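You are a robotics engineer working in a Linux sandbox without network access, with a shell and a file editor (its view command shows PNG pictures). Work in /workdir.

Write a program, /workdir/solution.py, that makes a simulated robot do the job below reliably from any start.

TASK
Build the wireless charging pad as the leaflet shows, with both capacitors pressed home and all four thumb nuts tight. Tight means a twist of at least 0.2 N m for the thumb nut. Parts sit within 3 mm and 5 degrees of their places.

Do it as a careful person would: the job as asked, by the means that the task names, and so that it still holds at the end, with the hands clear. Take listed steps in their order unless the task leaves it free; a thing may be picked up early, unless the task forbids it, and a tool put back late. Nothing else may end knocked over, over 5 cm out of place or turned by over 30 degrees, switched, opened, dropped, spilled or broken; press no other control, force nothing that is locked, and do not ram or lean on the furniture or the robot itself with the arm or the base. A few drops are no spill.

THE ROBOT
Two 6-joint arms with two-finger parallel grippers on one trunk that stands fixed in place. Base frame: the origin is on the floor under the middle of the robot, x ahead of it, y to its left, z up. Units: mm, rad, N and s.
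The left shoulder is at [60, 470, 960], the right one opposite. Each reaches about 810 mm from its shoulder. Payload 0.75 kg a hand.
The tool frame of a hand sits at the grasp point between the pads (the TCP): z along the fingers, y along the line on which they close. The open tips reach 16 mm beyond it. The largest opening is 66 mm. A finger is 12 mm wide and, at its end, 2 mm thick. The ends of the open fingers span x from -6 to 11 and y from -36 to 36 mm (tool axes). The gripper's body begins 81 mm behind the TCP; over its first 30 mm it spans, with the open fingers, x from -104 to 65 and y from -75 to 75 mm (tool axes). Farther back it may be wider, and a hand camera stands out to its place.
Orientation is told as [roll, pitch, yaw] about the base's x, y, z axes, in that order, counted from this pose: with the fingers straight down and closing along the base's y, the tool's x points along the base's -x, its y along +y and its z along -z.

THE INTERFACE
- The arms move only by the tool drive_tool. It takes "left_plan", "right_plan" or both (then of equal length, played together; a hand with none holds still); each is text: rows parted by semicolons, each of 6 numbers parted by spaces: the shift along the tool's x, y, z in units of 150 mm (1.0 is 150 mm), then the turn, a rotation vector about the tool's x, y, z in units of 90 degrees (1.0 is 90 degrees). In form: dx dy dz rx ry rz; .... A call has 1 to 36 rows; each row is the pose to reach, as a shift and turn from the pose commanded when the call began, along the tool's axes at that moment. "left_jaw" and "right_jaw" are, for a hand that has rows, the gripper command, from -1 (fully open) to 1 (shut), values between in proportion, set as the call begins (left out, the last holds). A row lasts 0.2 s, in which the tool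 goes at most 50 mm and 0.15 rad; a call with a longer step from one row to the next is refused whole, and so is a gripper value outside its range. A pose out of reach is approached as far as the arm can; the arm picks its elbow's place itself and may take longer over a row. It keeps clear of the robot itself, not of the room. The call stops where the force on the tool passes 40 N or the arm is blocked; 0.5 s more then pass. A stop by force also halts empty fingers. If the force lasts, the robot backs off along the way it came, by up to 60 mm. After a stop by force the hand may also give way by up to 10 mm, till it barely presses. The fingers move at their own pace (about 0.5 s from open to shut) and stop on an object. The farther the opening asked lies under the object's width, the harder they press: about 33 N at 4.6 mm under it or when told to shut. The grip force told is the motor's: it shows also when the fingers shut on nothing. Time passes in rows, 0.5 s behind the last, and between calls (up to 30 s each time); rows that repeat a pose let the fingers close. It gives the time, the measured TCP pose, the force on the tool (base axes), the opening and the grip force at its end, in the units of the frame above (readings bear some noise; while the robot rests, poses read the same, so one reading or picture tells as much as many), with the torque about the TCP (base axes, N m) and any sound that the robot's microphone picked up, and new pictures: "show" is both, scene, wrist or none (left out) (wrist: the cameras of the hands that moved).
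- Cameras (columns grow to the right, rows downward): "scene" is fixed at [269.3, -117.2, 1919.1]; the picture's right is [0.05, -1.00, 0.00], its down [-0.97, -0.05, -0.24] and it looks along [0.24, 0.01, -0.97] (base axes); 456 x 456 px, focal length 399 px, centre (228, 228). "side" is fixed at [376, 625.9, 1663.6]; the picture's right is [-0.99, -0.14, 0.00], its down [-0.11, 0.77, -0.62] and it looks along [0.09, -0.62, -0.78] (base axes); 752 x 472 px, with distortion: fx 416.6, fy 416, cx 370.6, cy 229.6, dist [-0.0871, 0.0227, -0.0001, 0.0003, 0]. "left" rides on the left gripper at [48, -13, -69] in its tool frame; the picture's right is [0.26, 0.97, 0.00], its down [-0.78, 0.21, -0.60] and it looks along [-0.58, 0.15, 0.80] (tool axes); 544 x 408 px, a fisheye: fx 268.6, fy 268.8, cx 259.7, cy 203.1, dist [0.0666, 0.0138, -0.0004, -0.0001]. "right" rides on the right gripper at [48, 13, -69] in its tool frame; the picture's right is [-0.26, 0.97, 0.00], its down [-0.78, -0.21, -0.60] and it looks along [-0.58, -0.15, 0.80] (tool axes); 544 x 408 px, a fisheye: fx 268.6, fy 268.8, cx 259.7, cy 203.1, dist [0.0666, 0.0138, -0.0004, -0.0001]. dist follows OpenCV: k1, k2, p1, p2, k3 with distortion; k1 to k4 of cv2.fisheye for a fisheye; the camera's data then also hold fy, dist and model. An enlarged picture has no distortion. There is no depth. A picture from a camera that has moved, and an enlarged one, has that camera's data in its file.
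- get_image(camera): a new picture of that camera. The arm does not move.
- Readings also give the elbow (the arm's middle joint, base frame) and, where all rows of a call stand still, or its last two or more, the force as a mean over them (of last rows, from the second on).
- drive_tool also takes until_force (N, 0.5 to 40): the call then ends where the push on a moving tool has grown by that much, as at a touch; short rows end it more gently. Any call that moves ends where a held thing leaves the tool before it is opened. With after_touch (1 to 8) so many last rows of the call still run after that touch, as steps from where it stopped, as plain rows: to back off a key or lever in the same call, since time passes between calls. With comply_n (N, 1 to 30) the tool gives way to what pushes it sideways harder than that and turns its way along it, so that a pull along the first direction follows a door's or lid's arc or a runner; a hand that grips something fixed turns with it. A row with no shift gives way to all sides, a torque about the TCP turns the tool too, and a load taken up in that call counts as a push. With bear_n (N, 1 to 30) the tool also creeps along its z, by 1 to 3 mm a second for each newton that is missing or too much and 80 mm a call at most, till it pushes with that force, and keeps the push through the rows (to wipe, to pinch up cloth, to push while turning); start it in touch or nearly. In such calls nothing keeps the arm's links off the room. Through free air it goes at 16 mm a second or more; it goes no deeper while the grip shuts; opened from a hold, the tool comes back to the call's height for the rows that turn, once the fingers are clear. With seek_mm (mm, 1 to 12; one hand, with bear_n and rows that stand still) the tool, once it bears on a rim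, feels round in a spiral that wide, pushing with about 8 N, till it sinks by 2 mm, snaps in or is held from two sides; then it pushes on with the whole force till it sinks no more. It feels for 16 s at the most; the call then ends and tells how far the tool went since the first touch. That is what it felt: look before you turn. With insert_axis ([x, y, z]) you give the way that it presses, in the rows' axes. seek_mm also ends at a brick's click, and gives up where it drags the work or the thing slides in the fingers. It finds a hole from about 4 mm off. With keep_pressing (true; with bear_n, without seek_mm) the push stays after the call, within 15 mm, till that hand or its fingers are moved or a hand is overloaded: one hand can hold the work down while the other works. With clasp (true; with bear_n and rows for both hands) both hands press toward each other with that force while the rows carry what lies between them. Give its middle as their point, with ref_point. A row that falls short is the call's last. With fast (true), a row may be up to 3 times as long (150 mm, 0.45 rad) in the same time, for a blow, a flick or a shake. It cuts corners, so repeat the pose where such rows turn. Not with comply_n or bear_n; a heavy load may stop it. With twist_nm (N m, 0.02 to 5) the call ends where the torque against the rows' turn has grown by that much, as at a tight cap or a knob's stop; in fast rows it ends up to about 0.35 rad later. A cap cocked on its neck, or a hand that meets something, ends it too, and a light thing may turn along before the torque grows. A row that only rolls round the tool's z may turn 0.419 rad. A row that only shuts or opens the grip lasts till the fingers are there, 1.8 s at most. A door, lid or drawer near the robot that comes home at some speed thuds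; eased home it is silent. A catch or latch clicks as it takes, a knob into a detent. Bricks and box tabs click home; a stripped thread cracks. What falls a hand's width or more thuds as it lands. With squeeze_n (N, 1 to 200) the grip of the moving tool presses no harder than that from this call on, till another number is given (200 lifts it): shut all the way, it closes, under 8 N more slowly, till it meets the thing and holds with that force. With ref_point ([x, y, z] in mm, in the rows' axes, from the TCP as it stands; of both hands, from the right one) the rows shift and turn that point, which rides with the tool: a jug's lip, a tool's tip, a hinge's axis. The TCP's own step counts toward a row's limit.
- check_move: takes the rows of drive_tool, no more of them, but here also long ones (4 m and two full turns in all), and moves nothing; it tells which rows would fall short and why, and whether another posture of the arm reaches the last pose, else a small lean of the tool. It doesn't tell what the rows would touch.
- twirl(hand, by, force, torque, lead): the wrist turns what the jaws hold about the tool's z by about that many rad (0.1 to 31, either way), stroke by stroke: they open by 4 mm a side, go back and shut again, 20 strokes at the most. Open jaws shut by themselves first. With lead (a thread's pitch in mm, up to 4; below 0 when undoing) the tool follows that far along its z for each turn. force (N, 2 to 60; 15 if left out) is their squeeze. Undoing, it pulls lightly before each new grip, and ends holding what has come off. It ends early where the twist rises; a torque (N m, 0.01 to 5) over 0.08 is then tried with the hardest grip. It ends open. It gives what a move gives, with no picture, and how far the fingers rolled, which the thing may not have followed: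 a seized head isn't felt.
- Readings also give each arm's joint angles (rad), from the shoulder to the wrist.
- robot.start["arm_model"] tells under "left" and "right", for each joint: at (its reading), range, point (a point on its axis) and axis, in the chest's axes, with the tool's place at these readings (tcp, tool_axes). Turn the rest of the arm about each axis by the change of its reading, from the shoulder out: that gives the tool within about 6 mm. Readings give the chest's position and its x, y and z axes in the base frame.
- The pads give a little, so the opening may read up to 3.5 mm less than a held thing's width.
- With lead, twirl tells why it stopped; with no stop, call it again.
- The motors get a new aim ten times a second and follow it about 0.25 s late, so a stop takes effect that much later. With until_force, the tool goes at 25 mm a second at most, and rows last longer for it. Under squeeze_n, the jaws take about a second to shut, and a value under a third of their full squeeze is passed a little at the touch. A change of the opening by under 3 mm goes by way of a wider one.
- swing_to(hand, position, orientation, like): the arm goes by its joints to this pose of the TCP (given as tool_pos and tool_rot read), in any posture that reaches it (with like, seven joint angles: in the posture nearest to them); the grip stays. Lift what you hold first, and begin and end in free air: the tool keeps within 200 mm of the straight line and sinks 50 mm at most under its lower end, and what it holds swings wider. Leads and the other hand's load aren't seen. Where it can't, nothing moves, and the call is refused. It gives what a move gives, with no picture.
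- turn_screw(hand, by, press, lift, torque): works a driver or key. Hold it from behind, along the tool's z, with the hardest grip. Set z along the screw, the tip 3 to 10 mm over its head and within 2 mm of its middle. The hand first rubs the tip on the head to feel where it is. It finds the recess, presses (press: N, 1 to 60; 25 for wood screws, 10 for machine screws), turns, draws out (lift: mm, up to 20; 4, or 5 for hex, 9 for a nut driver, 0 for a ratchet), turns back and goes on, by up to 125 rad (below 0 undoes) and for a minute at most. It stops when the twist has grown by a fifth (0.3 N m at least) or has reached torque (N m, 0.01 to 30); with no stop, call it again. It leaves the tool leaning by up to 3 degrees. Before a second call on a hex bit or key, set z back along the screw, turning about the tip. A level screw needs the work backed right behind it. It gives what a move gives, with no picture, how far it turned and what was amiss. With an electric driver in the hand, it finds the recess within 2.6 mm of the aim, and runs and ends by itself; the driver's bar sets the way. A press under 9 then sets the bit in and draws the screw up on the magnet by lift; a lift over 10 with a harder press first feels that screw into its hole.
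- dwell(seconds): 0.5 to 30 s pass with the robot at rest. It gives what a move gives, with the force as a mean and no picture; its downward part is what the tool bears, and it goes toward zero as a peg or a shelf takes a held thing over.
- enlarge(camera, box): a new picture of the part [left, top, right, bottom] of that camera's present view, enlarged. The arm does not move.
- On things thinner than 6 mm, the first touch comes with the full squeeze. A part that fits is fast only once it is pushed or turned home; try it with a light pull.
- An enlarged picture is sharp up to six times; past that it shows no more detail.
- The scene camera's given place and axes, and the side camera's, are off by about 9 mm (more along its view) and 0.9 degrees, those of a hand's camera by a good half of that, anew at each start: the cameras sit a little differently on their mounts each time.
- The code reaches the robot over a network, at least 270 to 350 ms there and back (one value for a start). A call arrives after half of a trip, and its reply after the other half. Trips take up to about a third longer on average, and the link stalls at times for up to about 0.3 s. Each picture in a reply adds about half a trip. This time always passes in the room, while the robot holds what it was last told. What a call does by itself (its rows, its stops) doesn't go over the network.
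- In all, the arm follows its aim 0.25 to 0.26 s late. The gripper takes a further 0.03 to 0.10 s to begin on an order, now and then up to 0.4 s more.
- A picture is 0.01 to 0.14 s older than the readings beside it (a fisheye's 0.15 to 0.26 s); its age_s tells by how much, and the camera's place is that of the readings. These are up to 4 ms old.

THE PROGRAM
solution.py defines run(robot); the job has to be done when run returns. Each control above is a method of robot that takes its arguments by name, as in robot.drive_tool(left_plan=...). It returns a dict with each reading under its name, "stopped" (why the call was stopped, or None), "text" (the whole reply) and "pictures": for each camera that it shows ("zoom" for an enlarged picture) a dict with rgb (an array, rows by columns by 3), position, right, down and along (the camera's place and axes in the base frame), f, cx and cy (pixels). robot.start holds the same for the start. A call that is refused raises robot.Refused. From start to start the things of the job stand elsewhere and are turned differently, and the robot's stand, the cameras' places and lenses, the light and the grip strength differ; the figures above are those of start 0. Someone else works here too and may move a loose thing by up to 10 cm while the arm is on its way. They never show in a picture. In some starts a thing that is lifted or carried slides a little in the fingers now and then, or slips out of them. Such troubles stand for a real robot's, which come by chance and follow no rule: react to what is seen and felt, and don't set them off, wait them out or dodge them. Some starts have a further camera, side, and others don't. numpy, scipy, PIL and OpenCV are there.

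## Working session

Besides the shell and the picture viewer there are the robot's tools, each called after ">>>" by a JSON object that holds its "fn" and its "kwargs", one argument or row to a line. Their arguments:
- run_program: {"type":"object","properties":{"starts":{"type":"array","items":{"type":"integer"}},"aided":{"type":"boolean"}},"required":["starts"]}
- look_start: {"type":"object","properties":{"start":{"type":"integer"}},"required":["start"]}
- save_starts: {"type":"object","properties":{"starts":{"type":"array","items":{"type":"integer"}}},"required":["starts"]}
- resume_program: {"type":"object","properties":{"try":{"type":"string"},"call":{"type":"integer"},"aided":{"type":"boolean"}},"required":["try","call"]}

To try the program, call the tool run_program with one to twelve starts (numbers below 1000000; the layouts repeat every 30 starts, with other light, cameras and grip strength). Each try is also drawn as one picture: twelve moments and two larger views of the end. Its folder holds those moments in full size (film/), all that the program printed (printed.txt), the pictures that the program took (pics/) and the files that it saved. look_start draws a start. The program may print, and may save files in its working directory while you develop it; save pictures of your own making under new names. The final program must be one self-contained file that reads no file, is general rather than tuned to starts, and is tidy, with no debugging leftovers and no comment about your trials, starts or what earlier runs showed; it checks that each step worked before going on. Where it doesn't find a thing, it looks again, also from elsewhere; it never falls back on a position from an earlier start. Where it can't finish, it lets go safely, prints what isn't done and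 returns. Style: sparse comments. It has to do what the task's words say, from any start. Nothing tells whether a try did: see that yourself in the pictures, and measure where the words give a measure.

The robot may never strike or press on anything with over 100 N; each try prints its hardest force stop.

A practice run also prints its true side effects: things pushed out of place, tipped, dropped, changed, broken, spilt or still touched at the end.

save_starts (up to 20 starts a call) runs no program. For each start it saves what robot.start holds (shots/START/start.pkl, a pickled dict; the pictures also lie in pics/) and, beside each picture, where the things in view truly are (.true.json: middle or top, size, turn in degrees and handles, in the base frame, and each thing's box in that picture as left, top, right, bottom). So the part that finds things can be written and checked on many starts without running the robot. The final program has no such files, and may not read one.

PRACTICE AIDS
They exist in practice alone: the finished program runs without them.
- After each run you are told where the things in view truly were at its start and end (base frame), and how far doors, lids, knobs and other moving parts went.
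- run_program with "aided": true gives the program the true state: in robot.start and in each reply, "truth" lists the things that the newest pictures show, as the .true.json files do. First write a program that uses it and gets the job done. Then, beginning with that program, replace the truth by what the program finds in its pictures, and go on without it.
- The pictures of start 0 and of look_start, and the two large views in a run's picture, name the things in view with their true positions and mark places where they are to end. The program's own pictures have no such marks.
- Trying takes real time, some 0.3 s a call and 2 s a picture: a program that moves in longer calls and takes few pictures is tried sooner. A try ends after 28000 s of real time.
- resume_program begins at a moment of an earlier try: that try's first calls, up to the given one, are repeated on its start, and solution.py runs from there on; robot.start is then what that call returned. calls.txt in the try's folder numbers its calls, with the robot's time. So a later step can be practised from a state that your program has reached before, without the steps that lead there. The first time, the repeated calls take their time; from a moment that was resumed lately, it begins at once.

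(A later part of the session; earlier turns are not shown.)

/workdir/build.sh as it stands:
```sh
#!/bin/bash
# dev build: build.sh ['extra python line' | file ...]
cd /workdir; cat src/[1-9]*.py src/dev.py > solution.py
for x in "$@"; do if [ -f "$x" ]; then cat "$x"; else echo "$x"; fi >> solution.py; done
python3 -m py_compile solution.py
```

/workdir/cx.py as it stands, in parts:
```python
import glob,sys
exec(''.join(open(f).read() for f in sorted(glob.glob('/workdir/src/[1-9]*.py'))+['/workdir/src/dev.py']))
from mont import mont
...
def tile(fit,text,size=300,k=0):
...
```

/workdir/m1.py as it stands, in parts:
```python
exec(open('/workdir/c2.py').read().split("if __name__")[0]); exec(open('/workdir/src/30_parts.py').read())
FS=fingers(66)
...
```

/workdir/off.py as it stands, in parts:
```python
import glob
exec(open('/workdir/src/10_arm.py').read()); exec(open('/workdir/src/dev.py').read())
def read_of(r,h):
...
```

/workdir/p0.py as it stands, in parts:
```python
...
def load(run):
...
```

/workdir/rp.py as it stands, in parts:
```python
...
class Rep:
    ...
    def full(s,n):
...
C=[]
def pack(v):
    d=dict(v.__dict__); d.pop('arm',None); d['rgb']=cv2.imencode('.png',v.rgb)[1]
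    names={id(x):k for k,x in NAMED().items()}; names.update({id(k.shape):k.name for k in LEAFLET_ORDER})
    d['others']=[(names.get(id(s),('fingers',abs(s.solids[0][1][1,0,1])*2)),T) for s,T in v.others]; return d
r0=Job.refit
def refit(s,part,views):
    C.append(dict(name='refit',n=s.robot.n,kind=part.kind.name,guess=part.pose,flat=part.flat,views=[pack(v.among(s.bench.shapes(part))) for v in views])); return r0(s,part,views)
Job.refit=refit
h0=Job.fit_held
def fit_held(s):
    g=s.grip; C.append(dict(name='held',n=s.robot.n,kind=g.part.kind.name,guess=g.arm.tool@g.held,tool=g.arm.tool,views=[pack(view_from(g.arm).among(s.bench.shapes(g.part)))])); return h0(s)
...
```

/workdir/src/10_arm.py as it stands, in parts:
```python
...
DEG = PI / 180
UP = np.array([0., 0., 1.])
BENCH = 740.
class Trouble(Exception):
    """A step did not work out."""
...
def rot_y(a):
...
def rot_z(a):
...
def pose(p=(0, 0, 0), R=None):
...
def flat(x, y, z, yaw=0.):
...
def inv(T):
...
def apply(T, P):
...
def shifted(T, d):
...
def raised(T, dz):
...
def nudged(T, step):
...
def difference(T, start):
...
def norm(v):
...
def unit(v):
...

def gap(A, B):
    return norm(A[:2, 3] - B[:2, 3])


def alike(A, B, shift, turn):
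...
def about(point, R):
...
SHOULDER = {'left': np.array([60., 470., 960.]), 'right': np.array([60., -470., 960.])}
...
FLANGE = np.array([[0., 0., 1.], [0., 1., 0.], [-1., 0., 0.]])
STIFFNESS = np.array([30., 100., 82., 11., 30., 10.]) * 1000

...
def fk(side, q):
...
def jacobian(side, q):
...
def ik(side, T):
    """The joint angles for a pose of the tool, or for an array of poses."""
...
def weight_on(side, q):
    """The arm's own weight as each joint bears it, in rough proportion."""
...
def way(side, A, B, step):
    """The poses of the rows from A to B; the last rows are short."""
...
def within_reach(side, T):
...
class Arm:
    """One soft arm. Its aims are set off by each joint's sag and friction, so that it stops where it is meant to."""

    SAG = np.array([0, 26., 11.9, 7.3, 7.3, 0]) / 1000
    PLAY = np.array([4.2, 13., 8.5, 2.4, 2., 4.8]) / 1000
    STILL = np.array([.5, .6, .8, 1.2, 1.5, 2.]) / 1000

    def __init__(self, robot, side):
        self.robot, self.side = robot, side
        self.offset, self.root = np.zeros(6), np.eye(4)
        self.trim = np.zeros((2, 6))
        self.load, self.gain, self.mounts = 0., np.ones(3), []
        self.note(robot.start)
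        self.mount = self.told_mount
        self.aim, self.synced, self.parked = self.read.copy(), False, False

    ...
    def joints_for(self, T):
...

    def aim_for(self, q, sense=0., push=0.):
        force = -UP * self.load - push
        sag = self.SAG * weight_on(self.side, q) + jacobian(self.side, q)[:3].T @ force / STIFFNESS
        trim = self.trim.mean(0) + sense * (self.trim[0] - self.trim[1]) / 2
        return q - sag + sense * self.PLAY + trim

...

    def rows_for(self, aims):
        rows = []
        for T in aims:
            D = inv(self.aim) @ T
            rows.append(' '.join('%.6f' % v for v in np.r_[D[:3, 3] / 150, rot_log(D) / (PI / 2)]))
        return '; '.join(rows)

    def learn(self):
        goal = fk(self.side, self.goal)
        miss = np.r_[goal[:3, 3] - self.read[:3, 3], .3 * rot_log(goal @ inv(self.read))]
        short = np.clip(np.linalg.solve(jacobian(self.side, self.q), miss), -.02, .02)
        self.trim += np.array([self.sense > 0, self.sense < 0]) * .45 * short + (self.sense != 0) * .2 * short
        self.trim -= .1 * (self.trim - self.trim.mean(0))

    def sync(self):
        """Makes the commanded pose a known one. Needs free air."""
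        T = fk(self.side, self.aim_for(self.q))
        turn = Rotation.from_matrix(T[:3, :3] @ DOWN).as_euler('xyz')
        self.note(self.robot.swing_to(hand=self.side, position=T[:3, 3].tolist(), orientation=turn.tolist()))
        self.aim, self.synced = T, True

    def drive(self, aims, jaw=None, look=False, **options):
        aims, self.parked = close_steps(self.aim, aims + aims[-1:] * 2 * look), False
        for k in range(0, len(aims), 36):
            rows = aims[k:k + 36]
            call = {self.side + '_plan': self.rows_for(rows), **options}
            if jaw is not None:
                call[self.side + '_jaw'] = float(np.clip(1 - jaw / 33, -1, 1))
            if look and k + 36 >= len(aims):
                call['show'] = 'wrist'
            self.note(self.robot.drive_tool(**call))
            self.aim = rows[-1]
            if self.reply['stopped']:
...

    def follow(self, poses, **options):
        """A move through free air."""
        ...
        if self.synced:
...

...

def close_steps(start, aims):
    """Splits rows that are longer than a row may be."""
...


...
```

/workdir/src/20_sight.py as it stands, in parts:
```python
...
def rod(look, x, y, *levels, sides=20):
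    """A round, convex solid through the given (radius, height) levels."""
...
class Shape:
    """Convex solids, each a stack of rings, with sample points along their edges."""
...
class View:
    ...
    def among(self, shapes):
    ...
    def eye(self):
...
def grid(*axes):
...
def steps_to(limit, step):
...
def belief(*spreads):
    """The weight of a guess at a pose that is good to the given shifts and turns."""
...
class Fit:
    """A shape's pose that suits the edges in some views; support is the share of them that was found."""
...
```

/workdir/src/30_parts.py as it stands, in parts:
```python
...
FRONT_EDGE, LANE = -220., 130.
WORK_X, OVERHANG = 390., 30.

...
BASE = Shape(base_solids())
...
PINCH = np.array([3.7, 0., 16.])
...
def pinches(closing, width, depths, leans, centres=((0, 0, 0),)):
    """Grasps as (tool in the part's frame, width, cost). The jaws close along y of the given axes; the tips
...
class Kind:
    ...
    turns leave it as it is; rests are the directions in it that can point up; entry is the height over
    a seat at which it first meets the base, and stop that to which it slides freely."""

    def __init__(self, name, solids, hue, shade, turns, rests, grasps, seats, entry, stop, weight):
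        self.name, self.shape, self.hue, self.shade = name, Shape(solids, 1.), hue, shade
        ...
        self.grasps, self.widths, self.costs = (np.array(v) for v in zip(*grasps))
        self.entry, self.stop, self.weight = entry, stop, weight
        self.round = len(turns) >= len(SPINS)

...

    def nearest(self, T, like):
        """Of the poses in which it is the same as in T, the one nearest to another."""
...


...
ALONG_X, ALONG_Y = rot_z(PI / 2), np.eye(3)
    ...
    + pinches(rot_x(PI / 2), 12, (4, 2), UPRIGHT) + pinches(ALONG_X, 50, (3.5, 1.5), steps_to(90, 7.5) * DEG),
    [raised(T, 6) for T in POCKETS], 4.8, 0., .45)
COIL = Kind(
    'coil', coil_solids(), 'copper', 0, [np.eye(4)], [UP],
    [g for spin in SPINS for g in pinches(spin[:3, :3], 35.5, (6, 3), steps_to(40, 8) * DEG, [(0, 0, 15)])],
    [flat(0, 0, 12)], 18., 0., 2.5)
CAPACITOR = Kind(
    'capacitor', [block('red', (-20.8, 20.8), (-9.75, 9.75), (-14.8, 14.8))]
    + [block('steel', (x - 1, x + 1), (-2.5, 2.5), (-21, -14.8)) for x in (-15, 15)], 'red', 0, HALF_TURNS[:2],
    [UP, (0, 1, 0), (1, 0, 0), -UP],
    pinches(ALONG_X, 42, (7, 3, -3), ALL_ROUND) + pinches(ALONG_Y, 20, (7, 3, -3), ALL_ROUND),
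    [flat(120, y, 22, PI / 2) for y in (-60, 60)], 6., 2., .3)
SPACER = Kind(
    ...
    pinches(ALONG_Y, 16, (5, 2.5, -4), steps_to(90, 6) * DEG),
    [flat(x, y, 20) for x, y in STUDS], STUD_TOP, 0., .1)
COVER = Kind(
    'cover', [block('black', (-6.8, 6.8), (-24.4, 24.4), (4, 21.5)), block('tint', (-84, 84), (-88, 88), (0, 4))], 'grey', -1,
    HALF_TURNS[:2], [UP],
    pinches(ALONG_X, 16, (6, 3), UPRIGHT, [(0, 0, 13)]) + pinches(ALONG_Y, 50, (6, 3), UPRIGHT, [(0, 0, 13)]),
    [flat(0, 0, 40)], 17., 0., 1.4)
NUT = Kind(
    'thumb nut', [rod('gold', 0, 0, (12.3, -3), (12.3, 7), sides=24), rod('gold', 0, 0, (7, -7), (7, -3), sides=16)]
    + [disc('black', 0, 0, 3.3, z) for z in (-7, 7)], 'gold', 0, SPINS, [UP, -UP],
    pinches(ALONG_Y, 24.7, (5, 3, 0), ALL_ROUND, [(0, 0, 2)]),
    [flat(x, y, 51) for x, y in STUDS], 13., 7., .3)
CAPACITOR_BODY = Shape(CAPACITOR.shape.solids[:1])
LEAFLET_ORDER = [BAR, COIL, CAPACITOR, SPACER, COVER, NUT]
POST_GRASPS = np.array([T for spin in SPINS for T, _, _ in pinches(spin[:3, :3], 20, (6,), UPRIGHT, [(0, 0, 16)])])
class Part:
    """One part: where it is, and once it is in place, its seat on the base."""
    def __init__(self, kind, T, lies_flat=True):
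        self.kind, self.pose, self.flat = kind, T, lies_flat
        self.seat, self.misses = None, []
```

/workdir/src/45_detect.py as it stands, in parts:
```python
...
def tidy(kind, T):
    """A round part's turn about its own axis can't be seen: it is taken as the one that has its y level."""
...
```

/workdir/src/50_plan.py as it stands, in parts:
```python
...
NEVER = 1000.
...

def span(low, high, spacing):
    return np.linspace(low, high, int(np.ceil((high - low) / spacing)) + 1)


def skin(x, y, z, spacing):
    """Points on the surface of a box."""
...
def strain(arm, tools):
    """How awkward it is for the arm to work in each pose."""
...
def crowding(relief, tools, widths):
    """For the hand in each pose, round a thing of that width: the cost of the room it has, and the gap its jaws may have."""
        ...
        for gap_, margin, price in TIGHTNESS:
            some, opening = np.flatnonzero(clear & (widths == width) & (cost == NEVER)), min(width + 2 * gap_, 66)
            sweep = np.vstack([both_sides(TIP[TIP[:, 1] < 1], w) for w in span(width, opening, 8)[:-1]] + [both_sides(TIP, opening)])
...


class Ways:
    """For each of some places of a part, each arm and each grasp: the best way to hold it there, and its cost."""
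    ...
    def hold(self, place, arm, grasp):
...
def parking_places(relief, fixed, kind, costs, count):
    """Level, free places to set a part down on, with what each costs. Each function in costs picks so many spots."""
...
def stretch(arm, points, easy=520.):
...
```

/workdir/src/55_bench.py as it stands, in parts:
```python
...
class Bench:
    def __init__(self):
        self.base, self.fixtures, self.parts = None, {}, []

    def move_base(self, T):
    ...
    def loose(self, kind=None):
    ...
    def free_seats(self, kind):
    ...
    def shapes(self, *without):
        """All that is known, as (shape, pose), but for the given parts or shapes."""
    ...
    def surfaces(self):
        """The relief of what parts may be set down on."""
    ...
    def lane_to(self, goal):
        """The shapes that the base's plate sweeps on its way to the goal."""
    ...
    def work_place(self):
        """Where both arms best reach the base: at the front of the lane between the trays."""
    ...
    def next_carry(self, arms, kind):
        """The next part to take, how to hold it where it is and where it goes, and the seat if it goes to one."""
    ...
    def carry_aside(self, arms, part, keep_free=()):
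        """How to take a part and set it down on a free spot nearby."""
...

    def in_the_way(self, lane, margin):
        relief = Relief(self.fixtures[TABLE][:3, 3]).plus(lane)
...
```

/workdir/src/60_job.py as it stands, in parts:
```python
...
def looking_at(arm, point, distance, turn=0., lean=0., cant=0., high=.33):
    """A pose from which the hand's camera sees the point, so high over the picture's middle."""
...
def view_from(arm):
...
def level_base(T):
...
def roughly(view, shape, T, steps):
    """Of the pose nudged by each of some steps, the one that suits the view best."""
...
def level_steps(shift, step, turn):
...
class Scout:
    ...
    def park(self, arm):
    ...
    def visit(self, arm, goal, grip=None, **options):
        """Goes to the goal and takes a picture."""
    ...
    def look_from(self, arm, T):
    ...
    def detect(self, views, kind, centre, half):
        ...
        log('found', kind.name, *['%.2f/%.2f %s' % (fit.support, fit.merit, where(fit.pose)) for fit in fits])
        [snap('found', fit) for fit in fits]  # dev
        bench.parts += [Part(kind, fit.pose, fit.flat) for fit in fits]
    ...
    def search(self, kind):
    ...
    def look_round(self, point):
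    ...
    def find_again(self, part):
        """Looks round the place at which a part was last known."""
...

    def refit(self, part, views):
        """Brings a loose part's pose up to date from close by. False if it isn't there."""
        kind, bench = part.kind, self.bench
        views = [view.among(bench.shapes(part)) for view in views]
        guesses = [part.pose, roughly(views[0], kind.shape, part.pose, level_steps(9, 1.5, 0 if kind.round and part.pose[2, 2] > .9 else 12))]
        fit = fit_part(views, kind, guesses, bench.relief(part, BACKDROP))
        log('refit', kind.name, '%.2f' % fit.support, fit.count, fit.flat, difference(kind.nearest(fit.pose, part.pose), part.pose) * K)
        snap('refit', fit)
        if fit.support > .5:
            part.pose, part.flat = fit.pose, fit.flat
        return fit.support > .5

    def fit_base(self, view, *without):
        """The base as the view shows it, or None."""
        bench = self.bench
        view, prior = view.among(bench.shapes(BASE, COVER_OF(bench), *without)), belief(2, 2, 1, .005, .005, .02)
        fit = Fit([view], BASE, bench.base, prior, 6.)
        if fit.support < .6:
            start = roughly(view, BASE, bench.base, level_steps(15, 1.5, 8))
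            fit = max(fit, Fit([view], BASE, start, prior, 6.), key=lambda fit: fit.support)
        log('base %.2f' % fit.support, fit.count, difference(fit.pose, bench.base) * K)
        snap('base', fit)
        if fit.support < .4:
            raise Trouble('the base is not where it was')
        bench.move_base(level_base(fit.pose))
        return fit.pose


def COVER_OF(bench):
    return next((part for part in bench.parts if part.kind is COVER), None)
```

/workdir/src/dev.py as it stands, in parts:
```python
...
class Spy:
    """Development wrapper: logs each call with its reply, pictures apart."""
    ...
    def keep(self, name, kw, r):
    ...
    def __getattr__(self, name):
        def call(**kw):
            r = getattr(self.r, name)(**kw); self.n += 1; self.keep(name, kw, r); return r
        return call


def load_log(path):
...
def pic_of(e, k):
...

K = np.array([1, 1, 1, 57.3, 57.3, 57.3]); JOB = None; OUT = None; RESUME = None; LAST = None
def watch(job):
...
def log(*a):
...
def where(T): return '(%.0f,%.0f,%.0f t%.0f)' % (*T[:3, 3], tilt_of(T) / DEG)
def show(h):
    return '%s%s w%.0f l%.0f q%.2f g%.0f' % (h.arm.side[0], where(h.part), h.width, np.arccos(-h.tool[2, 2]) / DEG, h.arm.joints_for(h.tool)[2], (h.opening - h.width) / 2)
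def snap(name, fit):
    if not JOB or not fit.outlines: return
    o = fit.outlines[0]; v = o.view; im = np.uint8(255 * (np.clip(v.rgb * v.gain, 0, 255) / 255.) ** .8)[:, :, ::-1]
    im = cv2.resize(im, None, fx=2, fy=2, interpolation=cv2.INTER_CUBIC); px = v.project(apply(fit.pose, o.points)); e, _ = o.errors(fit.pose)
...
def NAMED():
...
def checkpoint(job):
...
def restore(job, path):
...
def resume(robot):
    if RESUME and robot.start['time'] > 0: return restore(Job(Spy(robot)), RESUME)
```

View /workdir/v/a.png

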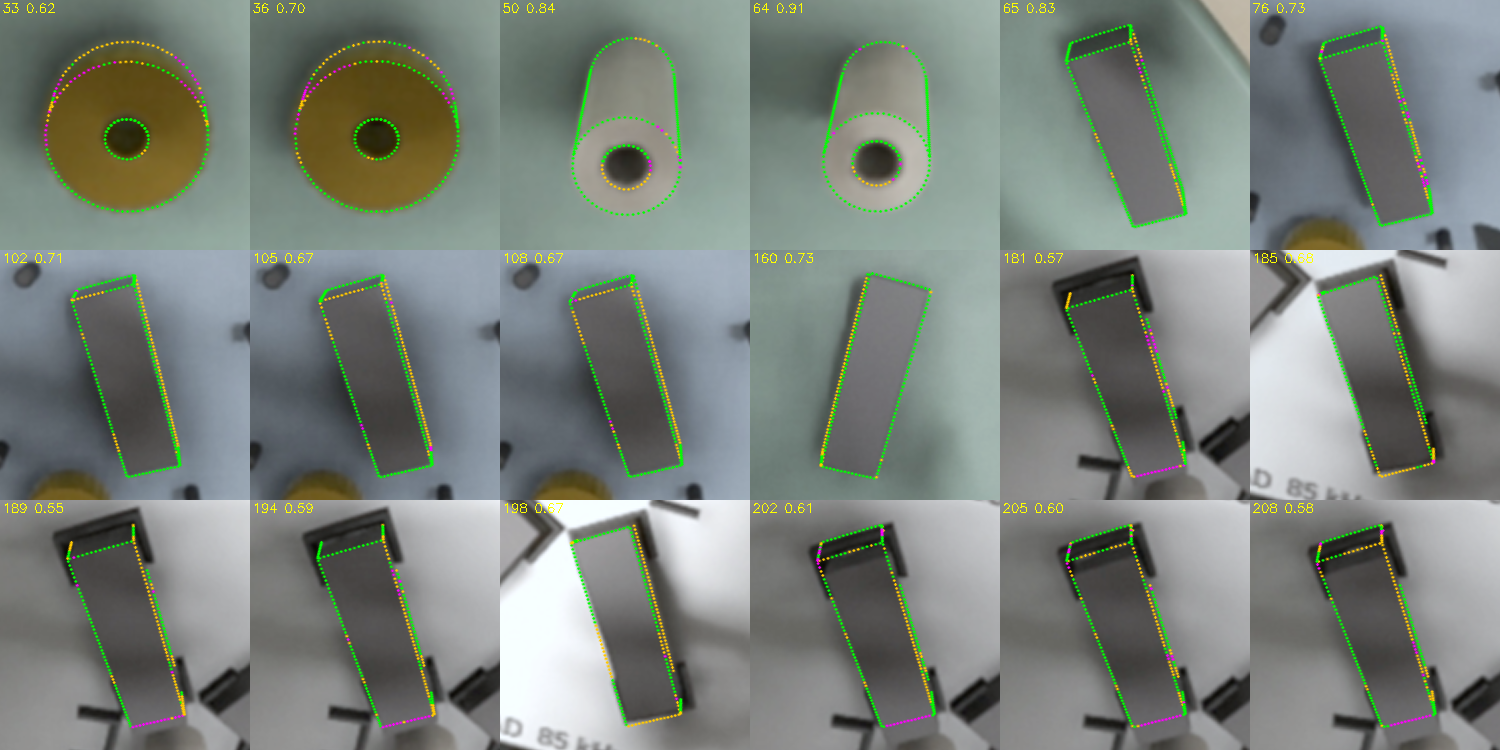

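```bash
cd /workdir; cp -r src old/src_014; python3 - <<'EOF'
s=open('src/10_arm.py').read()
s=s.replace("STIFFNESS = np.array([30., 100., 82., 11., 30., 10.]) * 1000","STIFFNESS = np.array([65., 200., 120., 30., 32., 7.]) * 1000")
s=s.replace("        self.trim = np.zeros((2, 6))\n","        self.bias = np.zeros(6)\n")
s=s.replace("    STILL = np.array([.5, .6, .8, 1.2, 1.5, 2.]) / 1000\n","    STILL = np.array([.5, .6, .8, 1.2, 1.5, 2.]) / 1000\n    RUN_UP = np.array([(6, -6, 22), (3, -3, 22), (0, 0, 22), (0, 0, 17.5), (0, 0, 13), (0, 0, 8.5), (0, 0, 4), (0, 0, 0)])\n")
a=s.index("    def aim_for(self"); b=s.index("    def rows_for(self")
s=s[:a]+'''    def give(self, q, force):
        return jacobian(self.side, q)[:3].T @ force / STIFFNESS

    def aim_for(self, q, sense=0., push=0.):
        sag = self.SAG * weight_on(self.side, q) + self.give(q, -UP * self.load - push)
        return fk(self.side, q - sag + sense * self.PLAY)

    def senses(self, joints):
        """The way that each joint last went, row by row."""
        sense, turned = np.zeros(6), self.q
        for q in joints:
            moved = np.abs(q - turned) > self.STILL
            sense, turned = np.where(moved, np.sign(q - turned), sense), np.where(moved, q, turned)
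            yield sense

    def aims_along(self, poses, push=0.):
        joints = self.joints_for(np.array(poses))
        return [self.aim_for(q, sense, push) for q, sense in zip(joints, self.senses(joints))]

'''+s[b:]
a=s.index("    def learn(self"); b=s.index("    def sync(self")
s=s[:a]+s[b:]
s=s.replace("        T = fk(self.side, self.aim_for(self.q))\n        turn","        T = self.aim_for(self.q)\n        turn")
s=s.replace("close_steps(self.aim, aims + aims[-1:] * 2 * look), False","close_steps(self.aim, aims + aims[-1:] * (1 + look)), False")
a=s.index("    def follow(self"); b=s.index("def close_steps")
s=s[:a]+'''    def follow(self, poses, push=0., **options):
        self.drive(self.aims_along(poses, push), **options)

    def move(self, goal, step=30., **options):
        self.follow(way(self.side, self.tool, goal, step), **options)

    def rise(self, height, **options):
        self.move(within_reach(self.side, raised(self.tool, height)), 15., **options)

    def home_in(self, goal, onward, **options):
        """Comes down on the goal by a fixed run-up, which leaves the joints set to sink so far onward,
        and learns by how much that misses."""
        low, high = (self.joints_for(raised(goal, z)) for z in (-onward, 17 - onward / 5))
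        elbow, axes = 1 if low[2] > high[2] else -1, rot_z(low[0])
        run_up, axes = self.RUN_UP * (elbow, 1, 1) @ axes.T, np.kron(np.eye(2), axes)
        top = shifted(goal, run_up[0])
        clear = raised(self.tool, np.clip(top[2, 3] - self.tool[2, 3], 0, 40))
        lead_in = way(self.side, self.tool, clear, 10.) + way(self.side, clear, top, 10.)
        joints = self.joints_for(np.array(lead_in + [shifted(goal, d) for d in run_up]))
        *_, sense = self.senses(joints)
        end = nudged(self.aim_for(joints[-1], np.r_[1, 1, elbow, sense[3:]]), axes @ self.bias)
        self.drive(self.aims_along(lead_in) + [shifted(end, d) for d in run_up], **options)
        miss = axes.T @ difference(goal, self.tool)
        self.bias += .45 * np.clip(miss, -3, 3) * (1, 1, 1, 0, 0, 1)
        log('home', self.side[0], elbow, miss * K, 'bias', self.bias * K, 'q2 %.2f' % self.q[2])

    def sink(self, depth, **options):
        self.drive([raised(self.aim, -z) for z in span(0, depth, 4.5)[1:]], **options)

    def push_harder(self, force):
        self.drive([fk(self.side, ik(self.side, self.aim) + self.give(self.q, force))] * 2)

    def relax(self):
        self.drive([self.aim_for(self.q)])

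    def set_jaws(self, opening, **options):
        self.drive([self.aim] * 3, jaw=opening, **options)


'''+s[b:]
s=s.replace('''def gap(A, B):''','''def span(low, high, spacing):
    return np.linspace(low, high, int(np.ceil((high - low) / spacing)) + 1)


def gap(A, B):''')
open('src/10_arm.py','w').write(s)

s=open('src/50_plan.py').read()
s=s.replace('''def span(low, high, spacing):
    return np.linspace(low, high, int(np.ceil((high - low) / spacing)) + 1)


''','')
s=s.replace("some, opening = np.flatnonzero(clear & (widths == width) & (cost == NEVER)), min(width + 2 * gap_, 66)",
 "opening = min(width + 2 * gap_, 66)\n            some = np.flatnonzero(clear & (widths == width) & (cost == NEVER) & (20 * np.abs(tools[:, 2, 1]) < gap_ - 1))")
open('src/50_plan.py','w').write(s)

s=open('src/30_parts.py').read()
s=s.replace("WORK_X, OVERHANG = 390., 30.","WORK_X, OVERHANG = 390., 12.")
open('src/30_parts.py','w').write(s)

s=open('src/60_job.py').read()
a=s.index("    def refit(self")
s=s[:a]+'''    def refit(self, part, views):
        """Brings a loose part's pose up to date from close by. False if it isn't there."""
        kind = part.kind
        views = [view.among(self.bench.shapes(part)) for view in views]
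        prior = belief(5, 5, .3, .004, .004, .3) if part.flat else belief(3, 3, 2, .08, .08, .1)
        rough = roughly(views[0], kind.shape, part.pose, level_steps(9, 1.5, 0 if kind.round and part.pose[2, 2] > .9 else 12))
        fit = max((Fit(views, kind.shape, T, prior, 5., doubtful=True) for T in (part.pose, rough)), key=lambda fit: fit.support)
        log('refit', kind.name, '%.2f' % fit.support, fit.count, part.flat, difference(kind.nearest(fit.pose, part.pose), part.pose) * K)
        snap('refit', fit, kind, part.pose, views, flat=part.flat)
        if fit.support > .48:
            part.pose = tidy(kind, fit.pose)
        return fit.support > .48

    def fit_base(self, view):
        """The base as the view shows it."""
        bench, prior = self.bench, belief(2, 2, 1, .005, .005, .02)
        view = view.among(item for item in bench.shapes(BASE) if item[0] is not COVER.shape)
        fit = Fit([view], BASE, bench.base, prior, 6.)
        if fit.support < .55 and fit.count > 60:
            other = Fit([view], BASE, roughly(view, BASE, bench.base, level_steps(15, 1.5, 8)), prior, 6.)
            fit = other if other.support > fit.support + .1 else fit
        log('base %.2f' % fit.support, fit.count, difference(fit.pose, bench.base) * K)
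        snap('base', fit, None, bench.base, [view])
        if fit.count <= 60:
            return bench.base
        if fit.support < .35:
            bench.lost = True
            raise Trouble('the base is not where it was')
        bench.move_base(level_base(fit.pose))
        return fit.pose

    def find_base_again(self):
        bench = self.bench
        arm = min(self.arms, key=lambda arm: norm(bench.base[:3, 3] - SHOULDER[arm.side]))
        view = self.look_from(arm, looking_at(arm, apply(bench.base, (24, 0, 0)), 350, np.random.uniform(-.8, .8)))
        view = view.among(bench.fixtures.items())
        starts = [roughly(view, BASE, nudged(bench.base, turn), level_steps(110, 4, 0)) for turn in level_steps(0, 1, 36)]
        fit = max((Fit([view], BASE, T, belief(20, 20, 3, .02, .02, .2)) for T in starts), key=lambda fit: fit.support)
        log('base again %.2f' % fit.support, fit.count, difference(fit.pose, bench.base) * K)
        if fit.support < .3:
            raise Trouble('the base was not found')
        bench.move_base(level_base(fit.pose))
        bench.lost = False
'''
s=s.replace("[snap('found', fit) for fit in fits]","[snap('found', fit, kind, fit.pose, []) for fit in fits]")
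open('src/60_job.py','w').write(s)

s=open('src/55_bench.py').read()
s=s.replace("self.base, self.fixtures, self.parts = None, {}, []","self.base, self.lost, self.fixtures, self.parts = None, False, {}, []")
open('src/55_bench.py','w').write(s)

s=open('src/dev.py').read()
s=s.replace('''def snap(name, fit):
    if not JOB or not fit.outlines: return
''','''def pack(v):
    d = dict(v.__dict__); d.pop('arm', None); d['rgb'] = cv2.imencode('.jpg', v.rgb, [1, 98, cv2.IMWRITE_JPEG_SAMPLING_FACTOR, cv2.IMWRITE_JPEG_SAMPLING_FACTOR_444])[1]
    names = {id(getattr(x, 'shape', x)): k for k, x in NAMED().items()}
    d['others'] = [(names.get(id(s), ('fingers', abs(s.solids[0][1][1, 0, 1]) * 2)), T) for s, T in v.others]; return d
def snap(name, fit, kind, guess, views, **extra):
    if not JOB: return
    if views:
        with open('snaps/ctx.pkl', 'ab') as f: pickle.dump(dict(name=name, n=JOB.robot.n, kind=kind and kind.name, guess=guess, pose=fit.pose, support=fit.support, views=[pack(v) for v in views], **extra), f)
    if not fit.outlines: return
''')
s=s.replace("RESUME = None; LAST = None","RESUME = None; LAST = None; STAGES = None; CAP = 1e9")
s=s.replace("            r = getattr(self.r, name)(**kw); self.n += 1; self.keep(name, kw, r); return r","            r = getattr(self.r, name)(**kw); self.n += 1; self.keep(name, kw, r)\n            if r.get('heard'): log('HEARD', r['heard'])\n            return r")
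s=s.replace("    if RESUME and robot.start['time'] > 0: return restore(Job(Spy(robot)), RESUME)","    if RESUME and robot.start['time'] > 0: return restore(Job(Spy(robot)), RESUME)\ndef stages(job):\n    if not STAGES: return LEAFLET_ORDER\n    return STAGES[int(abs(job.robot.start['left_tool_pos'][0]) * 10 + .5) % len(STAGES)]\ndef overdue(job): return max(x.reply['time'] for x in job.arms) > CAP")
open('src/dev.py','w').write(s)
EOF
cat > src/70_work.py <<'EOF'


# ---------------------------------------------------------------- the job

LOOK_HEIGHT, HOVER = 45., 4.


class Grip:
    """A part in a hand: its pose in the tool's frame, and the hold in which it was taken."""

    def __init__(self, part, hold, held):
        self.arm, self.part, self.hold, self.held = hold.arm, part, hold, held

    def tool_for(self, T):
        return T @ inv(self.held)

    def lost(self):
        return self.arm.width < self.hold.width - 6


def sits(kind, T, place, height):
    """Whether a part in that pose is in its place, and no higher than so much."""
    miss = difference(T, kind.nearest(place, T))
    return norm(miss[:2]) < 2 and miss[2] < height + 1.8 and norm(miss[3:]) < (.1 if kind.round else .055)


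class Job(Scout):
    def __init__(self, robot):
        super().__init__(robot)
        self.grip = None

    def reach_for(self, arm, tool, opening):
        for _ in range(3):
            arm.home_in(raised(tool, 22), 22, jaw=opening)
            if gap(arm.tool, tool) < 1.3:
                break
        arm.sink(arm.tool[2, 3] - tool[2, 3])
        if arm.tool[2, 3] - tool[2, 3] > 1.3:
            arm.sink(min(arm.tool[2, 3] - tool[2, 3], 3))
        log('reached', difference(arm.tool, tool) * K)
        if not alike(arm.tool, tool, 5., .06):
            raise Trouble('the fingers met something')

    def close_on(self, arm, width, squeeze=200):
        arm.set_jaws(0., squeeze_n=squeeze)
        log('shut', arm.width, 'of', width, arm.reply[arm.side + '_grip_force'])
        if not -3.2 < arm.width - width < 1.5:
            raise Trouble('the jaws did not close on what was meant')

    def let_go(self, arm, opening):
        arm.relax()
        arm.load, self.grip = 0., None
        arm.set_jaws(opening)
        arm.rise(55, look=True)
        return view_from(arm)

    def side_view(self, arm, point):
        return self.look_from(arm, looking_at(arm, point, 170, np.random.choice([-.8, .8])))

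    def approach(self, part, hold):
        """Looks at a part from over its grasp. False if the grasp has to be planned anew."""
        arm, before = hold.arm, part.pose
        views = [] if part.flat else [self.side_view(arm, before[:3, 3])]
        if not self.refit(part, [self.visit(arm, within_reach(arm.side, raised(hold.tool, LOOK_HEIGHT)), jaw=66.)] + views):
            self.find_again(part)
            return False
        after = part.kind.nearest(part.pose, before)
        hold.part, hold.tool = (after @ inv(before) @ T for T in (hold.part, hold.tool))
        return alike(after, before, 3., .1)

    def take(self, part, hold):
        arm = hold.arm
        part.misses.append(hold.tool)
        self.reach_for(arm, hold.tool, hold.opening)
        held = inv(arm.tool) @ hold.part
        held[1, 3] = (inv(hold.tool) @ hold.part)[1, 3]
        self.close_on(arm, hold.width)
        part.misses.pop()
        self.grip, arm.load = Grip(part, hold, held), part.kind.weight
        arm.rise(LOOK_HEIGHT, look=True)
        self.fit_held()

    def fit_held(self):
        """Sees how the part sits in the hand."""
        grip = self.grip
        arm, part, kind = grip.arm, grip.part, grip.part.kind
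        tool, view = arm.tool, view_from(arm).among(self.bench.shapes(part))
        part.pose = guess = tool @ grip.held
        if grip.lost():
            raise Trouble('a %s slipped out of the hand' % kind.name)
        axes, spin = np.kron(np.eye(2), tool[:3, :3]), np.r_[0, 0, 0, guess[:3, 2]] * .06 * (kind.round or kind is COIL)
        prior = np.linalg.inv(axes @ np.diag([1.2, .3, 1.2, .008, .05, .008]) ** 2 @ axes.T + np.outer(spin, spin))
        fit = Fit([view], kind.shape, guess, prior, 4., doubtful=True)
        if fit.support < .7:
            slips = [difference(tool @ shifted(about(PINCH - 4 * UP, rot_y(a * DEG)), (x, 0, z)) @ grip.held, guess)
                     for x, z, a in grid(steps_to(7.5, 1.5), steps_to(7.5, 1.5), steps_to(24, 3))]
            other = Fit([view], kind.shape, roughly(view, kind.shape, guess, slips), prior, 5., doubtful=True)
            fit = other if other.support > fit.support + .12 else fit
        log('held %.2f' % fit.support, fit.count, difference(inv(tool) @ fit.pose, grip.held) * K, 'w %.1f' % arm.width)
        snap('held', fit, kind, guess, [view], tool=tool)
        if fit.support > .35:
            part.pose, grip.held = fit.pose, inv(tool) @ fit.pose

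    def hold_at(self, places, prices=0.):
        """The best way to bring the held part to one of some places, or None."""
        grip = self.grip
        ways = Ways([grip.arm], self.bench.relief(grip.part), grip.part.kind, places, inv(grip.held)[None], np.array([grip.hold.width]))
        costs = ways.cost[:, 0, 0] + prices
        return ways.hold(costs.argmin(), 0, 0) if costs.min(initial=NEVER) < NEVER else None

    def set_down(self, hold):
        grip = self.grip
        arm, part = grip.arm, grip.part
        self.visit(arm, raised(grip.tool_for(hold.part), 28), grip)
        self.fit_held()
        goal = grip.tool_for(hold.part)
        arm.home_in(raised(goal, 6), 6)
        arm.sink(arm.tool[2, 3] - goal[2, 3] + 2)
        log('down', difference(arm.tool, goal) * K)
        part.pose, part.misses = shifted(hold.part, (arm.tool - goal)[:3, 3] * (1, 1, 0)), []
        part.flat = part.flat or not alike(hold.part, grip.hold.part, 3., .1)
        if not self.refit(part, [self.let_go(arm, hold.opening)]):
            self.find_again(part)

    def set_aside(self):
        """Sets the held part down wherever there is room, or else where it was."""
        arm, part = self.grip.arm, self.grip.part
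        spots = [lambda p, easy=easy: stretch(arm, p, easy) + np.linalg.norm(p - part.pose[:3, 3], axis=1) / 250 for easy in (400., 520.)]
        self.set_down(self.hold_at(*parking_places(self.bench.relief(part), self.bench.surfaces(), part.kind, spots, 5)) or self.grip.hold)

    def sight_seat(self, seat):
        """From the newest picture: the tool's pose for the held part in its seat."""
        self.fit_held()
        return self.grip.tool_for(self.fit_base(view_from(self.grip.arm)) @ seat)

    def line_up(self, seat):
        """Brings the held part just over its seat."""
        arm, kind = self.grip.arm, self.grip.part.kind
        goal = self.sight_seat(seat)
        for attempt in range(4):
            arm.home_in(raised(goal, kind.entry + HOVER), min(kind.entry, 12) + HOVER, look=True)
            goal = self.sight_seat(seat)
            miss = difference(arm.tool, goal)
            log('lined up', miss * K)
            if norm(miss[:2]) + abs(miss[5]) * kind.shape.radius * (not kind.round) < kind.slack + .1 * attempt and norm(miss[3:5]) < .03:
                break
        return goal

    def lower(self, goal):
        """Lowers the held part step by step. False if it lands on something."""
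        arm, kind = self.grip.arm, self.grip.part.kind
        aimed = height = arm.tool[2, 3] - goal[2, 3]
        step, give = height - kind.entry + 4.5, 2.5
        while True:
            arm.sink(step)
            aimed, height = aimed - step, arm.tool[2, 3] - goal[2, 3]
            log('lower', aimed, difference(arm.tool, goal) * K, np.array(arm.reply[arm.side + '_wrist_force']))
            if height - aimed > give or aimed < kind.stop - 1 and height < kind.stop + .8:
                return height < kind.stop + 2
            step, give = min(max(aimed - kind.stop + 1.5, 2.), 5. if height > kind.entry - 18 else 12.), 5.

    def press_home(self, goal):
        """Pushes a capacitor harder and harder till it clicks."""
        arm = self.grip.arm
        for _ in range(8):
            if 'snap' in str(arm.reply.get('heard')):
                return True
            arm.push_harder(-2.5 * UP)
            log('press', difference(arm.tool, goal) * K, np.array(arm.reply[arm.side + '_wrist_force']))
        return False

    def seat(self, hold, seat):
        """Puts the held part in its seat and looks whether it is."""
        grip, bench = self.grip, self.bench
        arm, part, kind = grip.arm, grip.part, grip.part.kind
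        turned = seat @ kind.nearest(np.eye(4), inv(bench.base @ seat) @ hold.part)
        self.visit(arm, raised(grip.tool_for(bench.base @ turned), kind.entry + HOVER + 22), grip)
        for _ in range(8):
            goal = self.line_up(turned)
            if self.lower(goal):
                arm.drive([arm.aim], look=True)
                goal = self.sight_seat(turned)
                log('in', difference(part.pose, goal @ grip.held) * K)
                if sits(kind, part.pose, goal @ grip.held, kind.stop):
                    break
            arm.rise(goal[2, 3] + kind.entry + HOVER + 22 - arm.tool[2, 3], look=True)
        else:
            return self.set_aside()
        if kind is CAPACITOR:
            self.press_home(goal)
        part.pose, part.flat = arm.tool @ grip.held, False
        self.inspect(part, seat, [self.let_go(arm, hold.opening), self.side_view(arm, part.pose[:3, 3])])

    def inspect(self, part, seat, views):
        """Counts the part as in its seat if the views show it there."""
        bench, kind = self.bench, part.kind
        for view in views:
            view.camera = bench.base @ inv(self.fit_base(view)) @ view.camera
        place, views = bench.base @ seat, [view.among(bench.shapes(part)) for view in views]
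        guess = raised(kind.nearest(place, part.pose), kind.stop * (kind is NUT))
        fit = Fit(views, kind.shape, guess, belief(2, 2, 3, .06, .06, .06), 6., doubtful=True)
        log('inspect', kind.name, '%.2f' % fit.support, fit.count, difference(fit.pose, kind.nearest(place, fit.pose)) * K)
        snap('inspect', fit, kind, guess, views)
        if fit.support > .4 and sits(kind, fit.pose, place, kind.stop * (kind is NUT)):
            part.seat, part.pose = seat, place
        else:
            self.find_again(part)

    def carry(self, part, take, leave, seat=None):
        log('carry', part.kind.name, show(take), '->', show(leave), 'seat' if seat is not None else 'stop')
        if not self.approach(part, take):
            return
        self.take(part, take)
        if not alike(self.grip.tool_for(leave.part), leave.tool, 3., .07):
            leave = self.hold_at([leave.part])
        if leave is None:
            self.set_aside()
        elif seat is None:
            self.set_down(leave)
        else:
            self.seat(leave, seat)

    def make_room(self, part):
        """Moves the nearest neighbour of a part that can't be taken."""
        bench = self.bench
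        if not self.refit(part, self.look_round(part.pose[:3, 3])):
            return self.find_again(part)
        if bench.next_carry(self.arms, part.kind)[1] is None:
            for other in sorted(bench.loose(), key=lambda other: gap(other.pose, part.pose))[1:4]:
                take, leave = bench.carry_aside(self.arms, other, [(Shape([rod('unknown', 0, 0, (120, 0), (120, 30))], 100.), flat(*part.pose[:2, 3], BENCH))])
                if take:
                    return self.carry(other, take, leave)

    def recover(self):
        """After a mishap: empties the hand and lifts it."""
        for arm in self.arms:
            grip = self.grip if self.grip and self.grip.arm is arm else None
            holding = grip and not grip.lost()
            if grip and not holding:
                self.grip, arm.load = None, 0.
            if not arm.parked:
                if not holding:
                    arm.set_jaws(min(arm.width + 10, 66.))
                arm.rise(70 if arm.tool[2, 3] < BENCH + 170 else 0)
            if not arm.synced:
                arm.sync()
            if holding:
                self.set_aside()
            elif grip:
                grip.part.pose = arm.tool @ grip.held
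                self.find_again(grip.part)
        if self.bench.lost:
            self.find_base_again()

    def persist(self, done, step, tries, what):
        """Repeats a step until its work is done."""
        shaken = False
        for _ in range(tries):
            try:
                if shaken:
                    self.recover()
                    shaken = False
                if done():
                    return
                if overdue(self): break  # dev
                checkpoint(self)
                step()
            except (Trouble, self.robot.Refused) as trouble:
                log('TROUBLE', trouble)
                shaken = True
        if shaken or not done():
            raise Trouble(what)

    def clear_lane(self, goal):
        bench = self.bench
        lane = bench.lane_to(goal)
        for part in bench.in_the_way(lane, 6):
            take, leave = bench.carry_aside(self.arms, part, lane)
            if take:
                return self.carry(part, take, leave)
        self.make_room(part)

    def slide_base(self, goal):
        """Slides the base over the bench by its post, or by the cover's handle once that is fast."""
        bench = self.bench
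        cover = next((part for part in bench.parts if part.kind is COVER and part.seat is not None), None)
        grasps, width = (cover.seat @ COVER.grasps[COVER.widths < 20], 16.) if cover else (POST_GRASPS, 20.)
        room, _ = crowding(bench.relief(), bench.base @ grasps, np.full(len(grasps), width + 10))
        costs = np.array([room + strain(arm, bench.base @ grasps) + strain(arm, goal @ grasps) for arm in self.arms])
        which, best = np.unravel_index(costs.argmin(), costs.shape)
        arm, grasp = self.arms[which], grasps[best]
        log('slide', arm.side, costs.min(), difference(goal, bench.base) * K)
        if costs.min() >= NEVER:
            raise Trouble('the base is out of reach')
        base = self.fit_base(self.visit(arm, raised(bench.base @ grasp, LOOK_HEIGHT), jaw=66.))
        self.reach_for(arm, base @ grasp, width + 16)
        held, shift = inv(arm.tool) @ base, difference(goal, bench.base)
        self.close_on(arm, width)
        count, lead = int(norm(shift[:3]) / 30) + 2, np.zeros(6)
        for k in [*range(1, count + 1), count]:
            place = nudged(base, shift * k / count) @ inv(held)
            arm.move(nudged(place, lead), 8., push=6 * unit(shift[:3]))
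            lead = np.clip(lead + difference(place, arm.tool) * (.8, .8, 0, 0, 0, .5), -25, 25)
            log('sliding', difference(arm.tool, place) * K, lead * K)
            bench.move_base(level_base(arm.tool @ held))
        self.fit_base(self.let_go(arm, width + 16))

    def mount_next(self, kind):
        bench = self.bench
        if not bench.loose(kind):
            return self.search(kind)
        part, take, leave, seat = bench.next_carry(self.arms, kind)
        if take is None:
            self.make_room(part)
        else:
            self.carry(part, take, leave, seat)

    def turn_nut(self, arm, poses):
        """Turns the nut in the jaws; gives the twist that it then bears."""
        arm.follow(poses, -1.5 * UP)
        twist = np.dot(arm.reply[arm.side + '_moment'], arm.tool[:3, 2])
        log('turned', difference(arm.tool, poses[-1]) * K, 'lag', (ik(arm.side, arm.aim) - arm.q) * 1000, 'M', np.array(arm.reply[arm.side + '_moment']) * 100, 'twist %.2f' % twist, 'w %.1f' % arm.width)
        return -twist

    def tighten(self, nut):
        bench, width = self.bench, NUT.widths[0]
        arm, stroke = bench.best_stroke(self.arms, nut)
        log('tighten', arm.side, len(stroke), 'lean %.0f' % (np.arccos(-stroke[0][2, 2]) / DEG))
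        stroke = list(self.fit_base(self.visit(arm, raised(bench.base @ stroke[0], LOOK_HEIGHT), jaw=66.)) @ stroke)
        self.reach_for(arm, stroke[0], width + 16)
        for _ in range(int(9 * 48 / len(stroke))):
            self.close_on(arm, width, 10)
            twist = self.turn_nut(arm, stroke[1:])
            arm.set_jaws(width + 16)
            arm.follow(stroke[-2::-1])
            log('back', difference(arm.tool, stroke[0]) * K)
            if twist > .13:
                break
        self.close_on(arm, width)
        turn = difference(stroke[1], stroke[0])
        for k in range(1, 4 * len(stroke) - 4):
            if self.turn_nut(arm, [nudged(stroke[k // 4], difference(stroke[k // 4 + 1], stroke[k // 4]) * (k % 4) / 4)]) > .4 or k > 20:
                break
        nut.tight = True
        self.inspect(nut, nut.seat, [self.let_go(arm, width + 16), self.side_view(arm, nut.pose[:3, 3])])

    def build(self):
        bench = self.bench
        if not bench.fixtures:  # dev
            self.persist(lambda: all(arm.synced for arm in self.arms), lambda: [arm.sync() for arm in self.arms], 3, 'the arms do not move')
        self.persist(lambda: bench.fixtures, self.get_bearings, 4, 'the base and the trays were not found')
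        goal = bench.work_place()
        if not any(part.seat is not None for part in bench.parts):  # dev
            self.persist(lambda: not bench.in_the_way(bench.lane_to(goal), 6), lambda: self.clear_lane(goal), 20, 'there is no room for the base')
            self.persist(lambda: alike(bench.base, goal, 9., .08), lambda: self.slide_base(goal), 5, 'the base could not be drawn within reach')
        for kind in stages(self):
            self.persist(lambda: not bench.free_seats(kind), lambda: self.mount_next(kind), 10 + 6 * len(kind.seats), 'not every %s is in place' % kind.name)
        for nut in [part for part in bench.parts if part.kind is NUT and part.seat is not None]:
            self.persist(lambda: nut.tight, lambda: self.tighten(nut), 3, 'not every thumb nut is tight')


def run(robot):
    job = resume(robot) or Job(Spy(robot))
    watch(job)
    try:
        job.build()
    except Trouble as trouble:
        print('Not done: %s.' % trouble)
    checkpoint(job)
    for arm in job.arms:
        job.park(arm)
    log('END')
EOF
python3 - <<'EOF'
s=open('/workdir/src/30_parts.py').read()
s=s.replace("seats, entry, stop, weight):","seats, entry, stop, slack, weight):").replace("self.entry, self.stop, self.weight = entry, stop, weight","self.entry, self.stop, self.slack, self.weight = entry, stop, slack, weight")
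s=s.replace("a seat at which it first meets the base, and stop that to which it slides freely.","a seat at which it first meets the base, stop that to which it slides freely, and slack how far it may be off as it enters.")
for a,b in [("4.8, 0., .45)","4.8, 0., .9, .45)"),("18., 0., 2.5)","18., 0., 1.8, 2.5)"),("6., 2., .3)","6., 2., .9, .3)"),("STUD_TOP, 0., .1)","STUD_TOP, 0., 1.1, .1)"),("17., 0., 1.4)","17., 0., 1.5, 1.4)"),("13., 7., .3)","13., 7., 1.1, .3)")]:
    assert a in s; s=s.replace(a,b)
s=s.replace("self.seat, self.misses = None, []","self.seat, self.tight, self.misses = None, False, []")
open('/workdir/src/30_parts.py','w').write(s)
s=open('/workdir/src/55_bench.py').read()
s=s.replace('''    def in_the_way(self''','''    def best_stroke(self, arms, nut):
        """The arm, and the tool's poses on the base, that turn a nut farthest at a go with the least strain."""
        relief, step, best = self.relief(nut), 7.5 * DEG, (-NEVER, None, None)
        spins = nut.seat @ np.array([flat(0, 0, 0, -k * step) for k in range(48)])
        for lean in steps_to(42, 3) * DEG:
            grasp, width, _ = pinches(ALONG_Y, NUT.widths[0], (4.5 - 3 * abs(lean),), [lean], [(0, 0, 2)])[0]
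            tools = self.base @ spins @ grasp
            room = crowding(relief, tools, np.full(48, width + 4))[0]
            for arm in arms:
                costs = np.tile(strain(arm, tools) + room, 2)
                for first, count in itertools.product(range(48), range(6, 26)):
                    merit = 4 * np.log(count) - costs[first:first + count].max() - 3 * abs(lean)
                    if merit > best[0]:
                        best = merit, arm, np.roll(spins @ grasp, -first, 0)[:count]
        if best[0] < -NEVER / 2:
            raise Trouble('a thumb nut is out of reach')
        return best[1:]

    def in_the_way(self''')
open('/workdir/src/55_bench.py','w').write(s)
EOF
./build.sh; cat > t2.py <<'EOF'
exec(open('cx.py').read())
class Fake:
    def __init__(s,run):
        L=load_log(f'runs/{run}/log.pkl'); s.start=dict(L[0]['r']); s.start['pictures']={k:pic_of(L[0],k) for k in s.start['pictures']}
job=restore(Job(Fake('014_start0')),'runs/014_start0/snaps/state0032.pkl'); b=job.bench
b.base=b.work_place(); print(b.base[:3,3]); b.parts=[]
for dy in (0,100):
  b.base=shifted(b.base,(0,dy,0)); b.parts=[]
  for k in LEAFLET_ORDER:
    for s in k.seats: p=Part(k,b.base@s); p.seat=s; b.parts.append(p)
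  for nut in b.parts[-4:]:
    t=time.time(); a,st=b.best_stroke(job.arms,nut); q=a.joints_for(b.base@st); print(where(nut.pose),a.side,len(st),'lean %.0f'%(np.arccos(-st[0][2,2])/DEG),q[0],q[-1],time.time()-t)
EOF
export OMP_NUM_THREADS=1; python3 t2.py; python3 - <<'EOF'
import pickle
for s in range(30):
    st=pickle.load(open(f'/workdir/shots/{s}/start.pkl','rb')); print(s,int(abs(st['left_tool_pos'][0])*10+.5)%2,end='; ')
EOF
```

```text
[453.72 -29.83 750.99]
(384,45,802 t0) left 25 lean 0 [-0.89 -0.58  0.96 -0.06  1.17 -1.59] [-0.9  -0.58  0.96 -0.06  1.17  1.54] 0.2279350757598877
(383,-103,802 t0) right 25 lean 0 [ 0.87 -0.73  1.24 -0.04  1.01 -1.51] [ 0.86 -0.73  1.25 -0.04  1.    1.61] 0.22963237762451172
(524,44,802 t0) left 14 lean 30 [-0.86 -0.4   0.7   0.45  1.02 -1.25] [-0.58 -0.42  0.73 -0.57  0.99  1.16] 0.2146282196044922
(523,-104,802 t0) right 17 lean 18 [ 0.59 -0.46  0.76  0.27  1.1  -1.25] [ 0.78 -0.45  0.74 -0.35  1.13  1.25] 0.2158362865447998
(384,145,802 t0) left 25 lean 0 [-0.75 -0.82  1.41 -0.06  0.96 -1.59] [-0.77 -0.82  1.41 -0.06  0.96  1.54] 0.22053217887878418
(383,-3,802 t0) right 25 lean 0 [ 0.99 -0.45  0.71 -0.04  1.26 -2.71] [ 0.98 -0.42  0.65 -0.04  1.29  0.42] 0.22298789024353027
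(524,144,802 t0) left 25 lean 0 [-0.58 -0.43  0.67 -0.06  1.32 -0.63] [-0.59 -0.46  0.72 -0.06  1.29  2.5 ] 0.2319490909576416
(523,-4,802 t0) right 11 lean 36 [ 0.68 -0.4   0.74  0.55  0.79 -1.11] [ 0.94 -0.39  0.72 -0.63  0.82  1.08] 0.2373337745666504
0 1; 1 1; 2 1; 3 0; 4 0; 5 1; 6 1; 7 1; 8 0; 9 1; 10 0; 11 1; 12 0; 13 1; 14 1; 15 0; 16 0; 17 0; 18 0; 19 0; 20 1; 21 1; 22 1; 23 1; 24 1; 25 1; 26 1; 27 0; 28 1; 29 1; 
```

```bash
cd /workdir; ./build.sh 'STAGES=[[BAR,COIL,CAPACITOR],[SPACER,COVER,NUT]]' 'CAP=1300'
```

```text
(no output)
```

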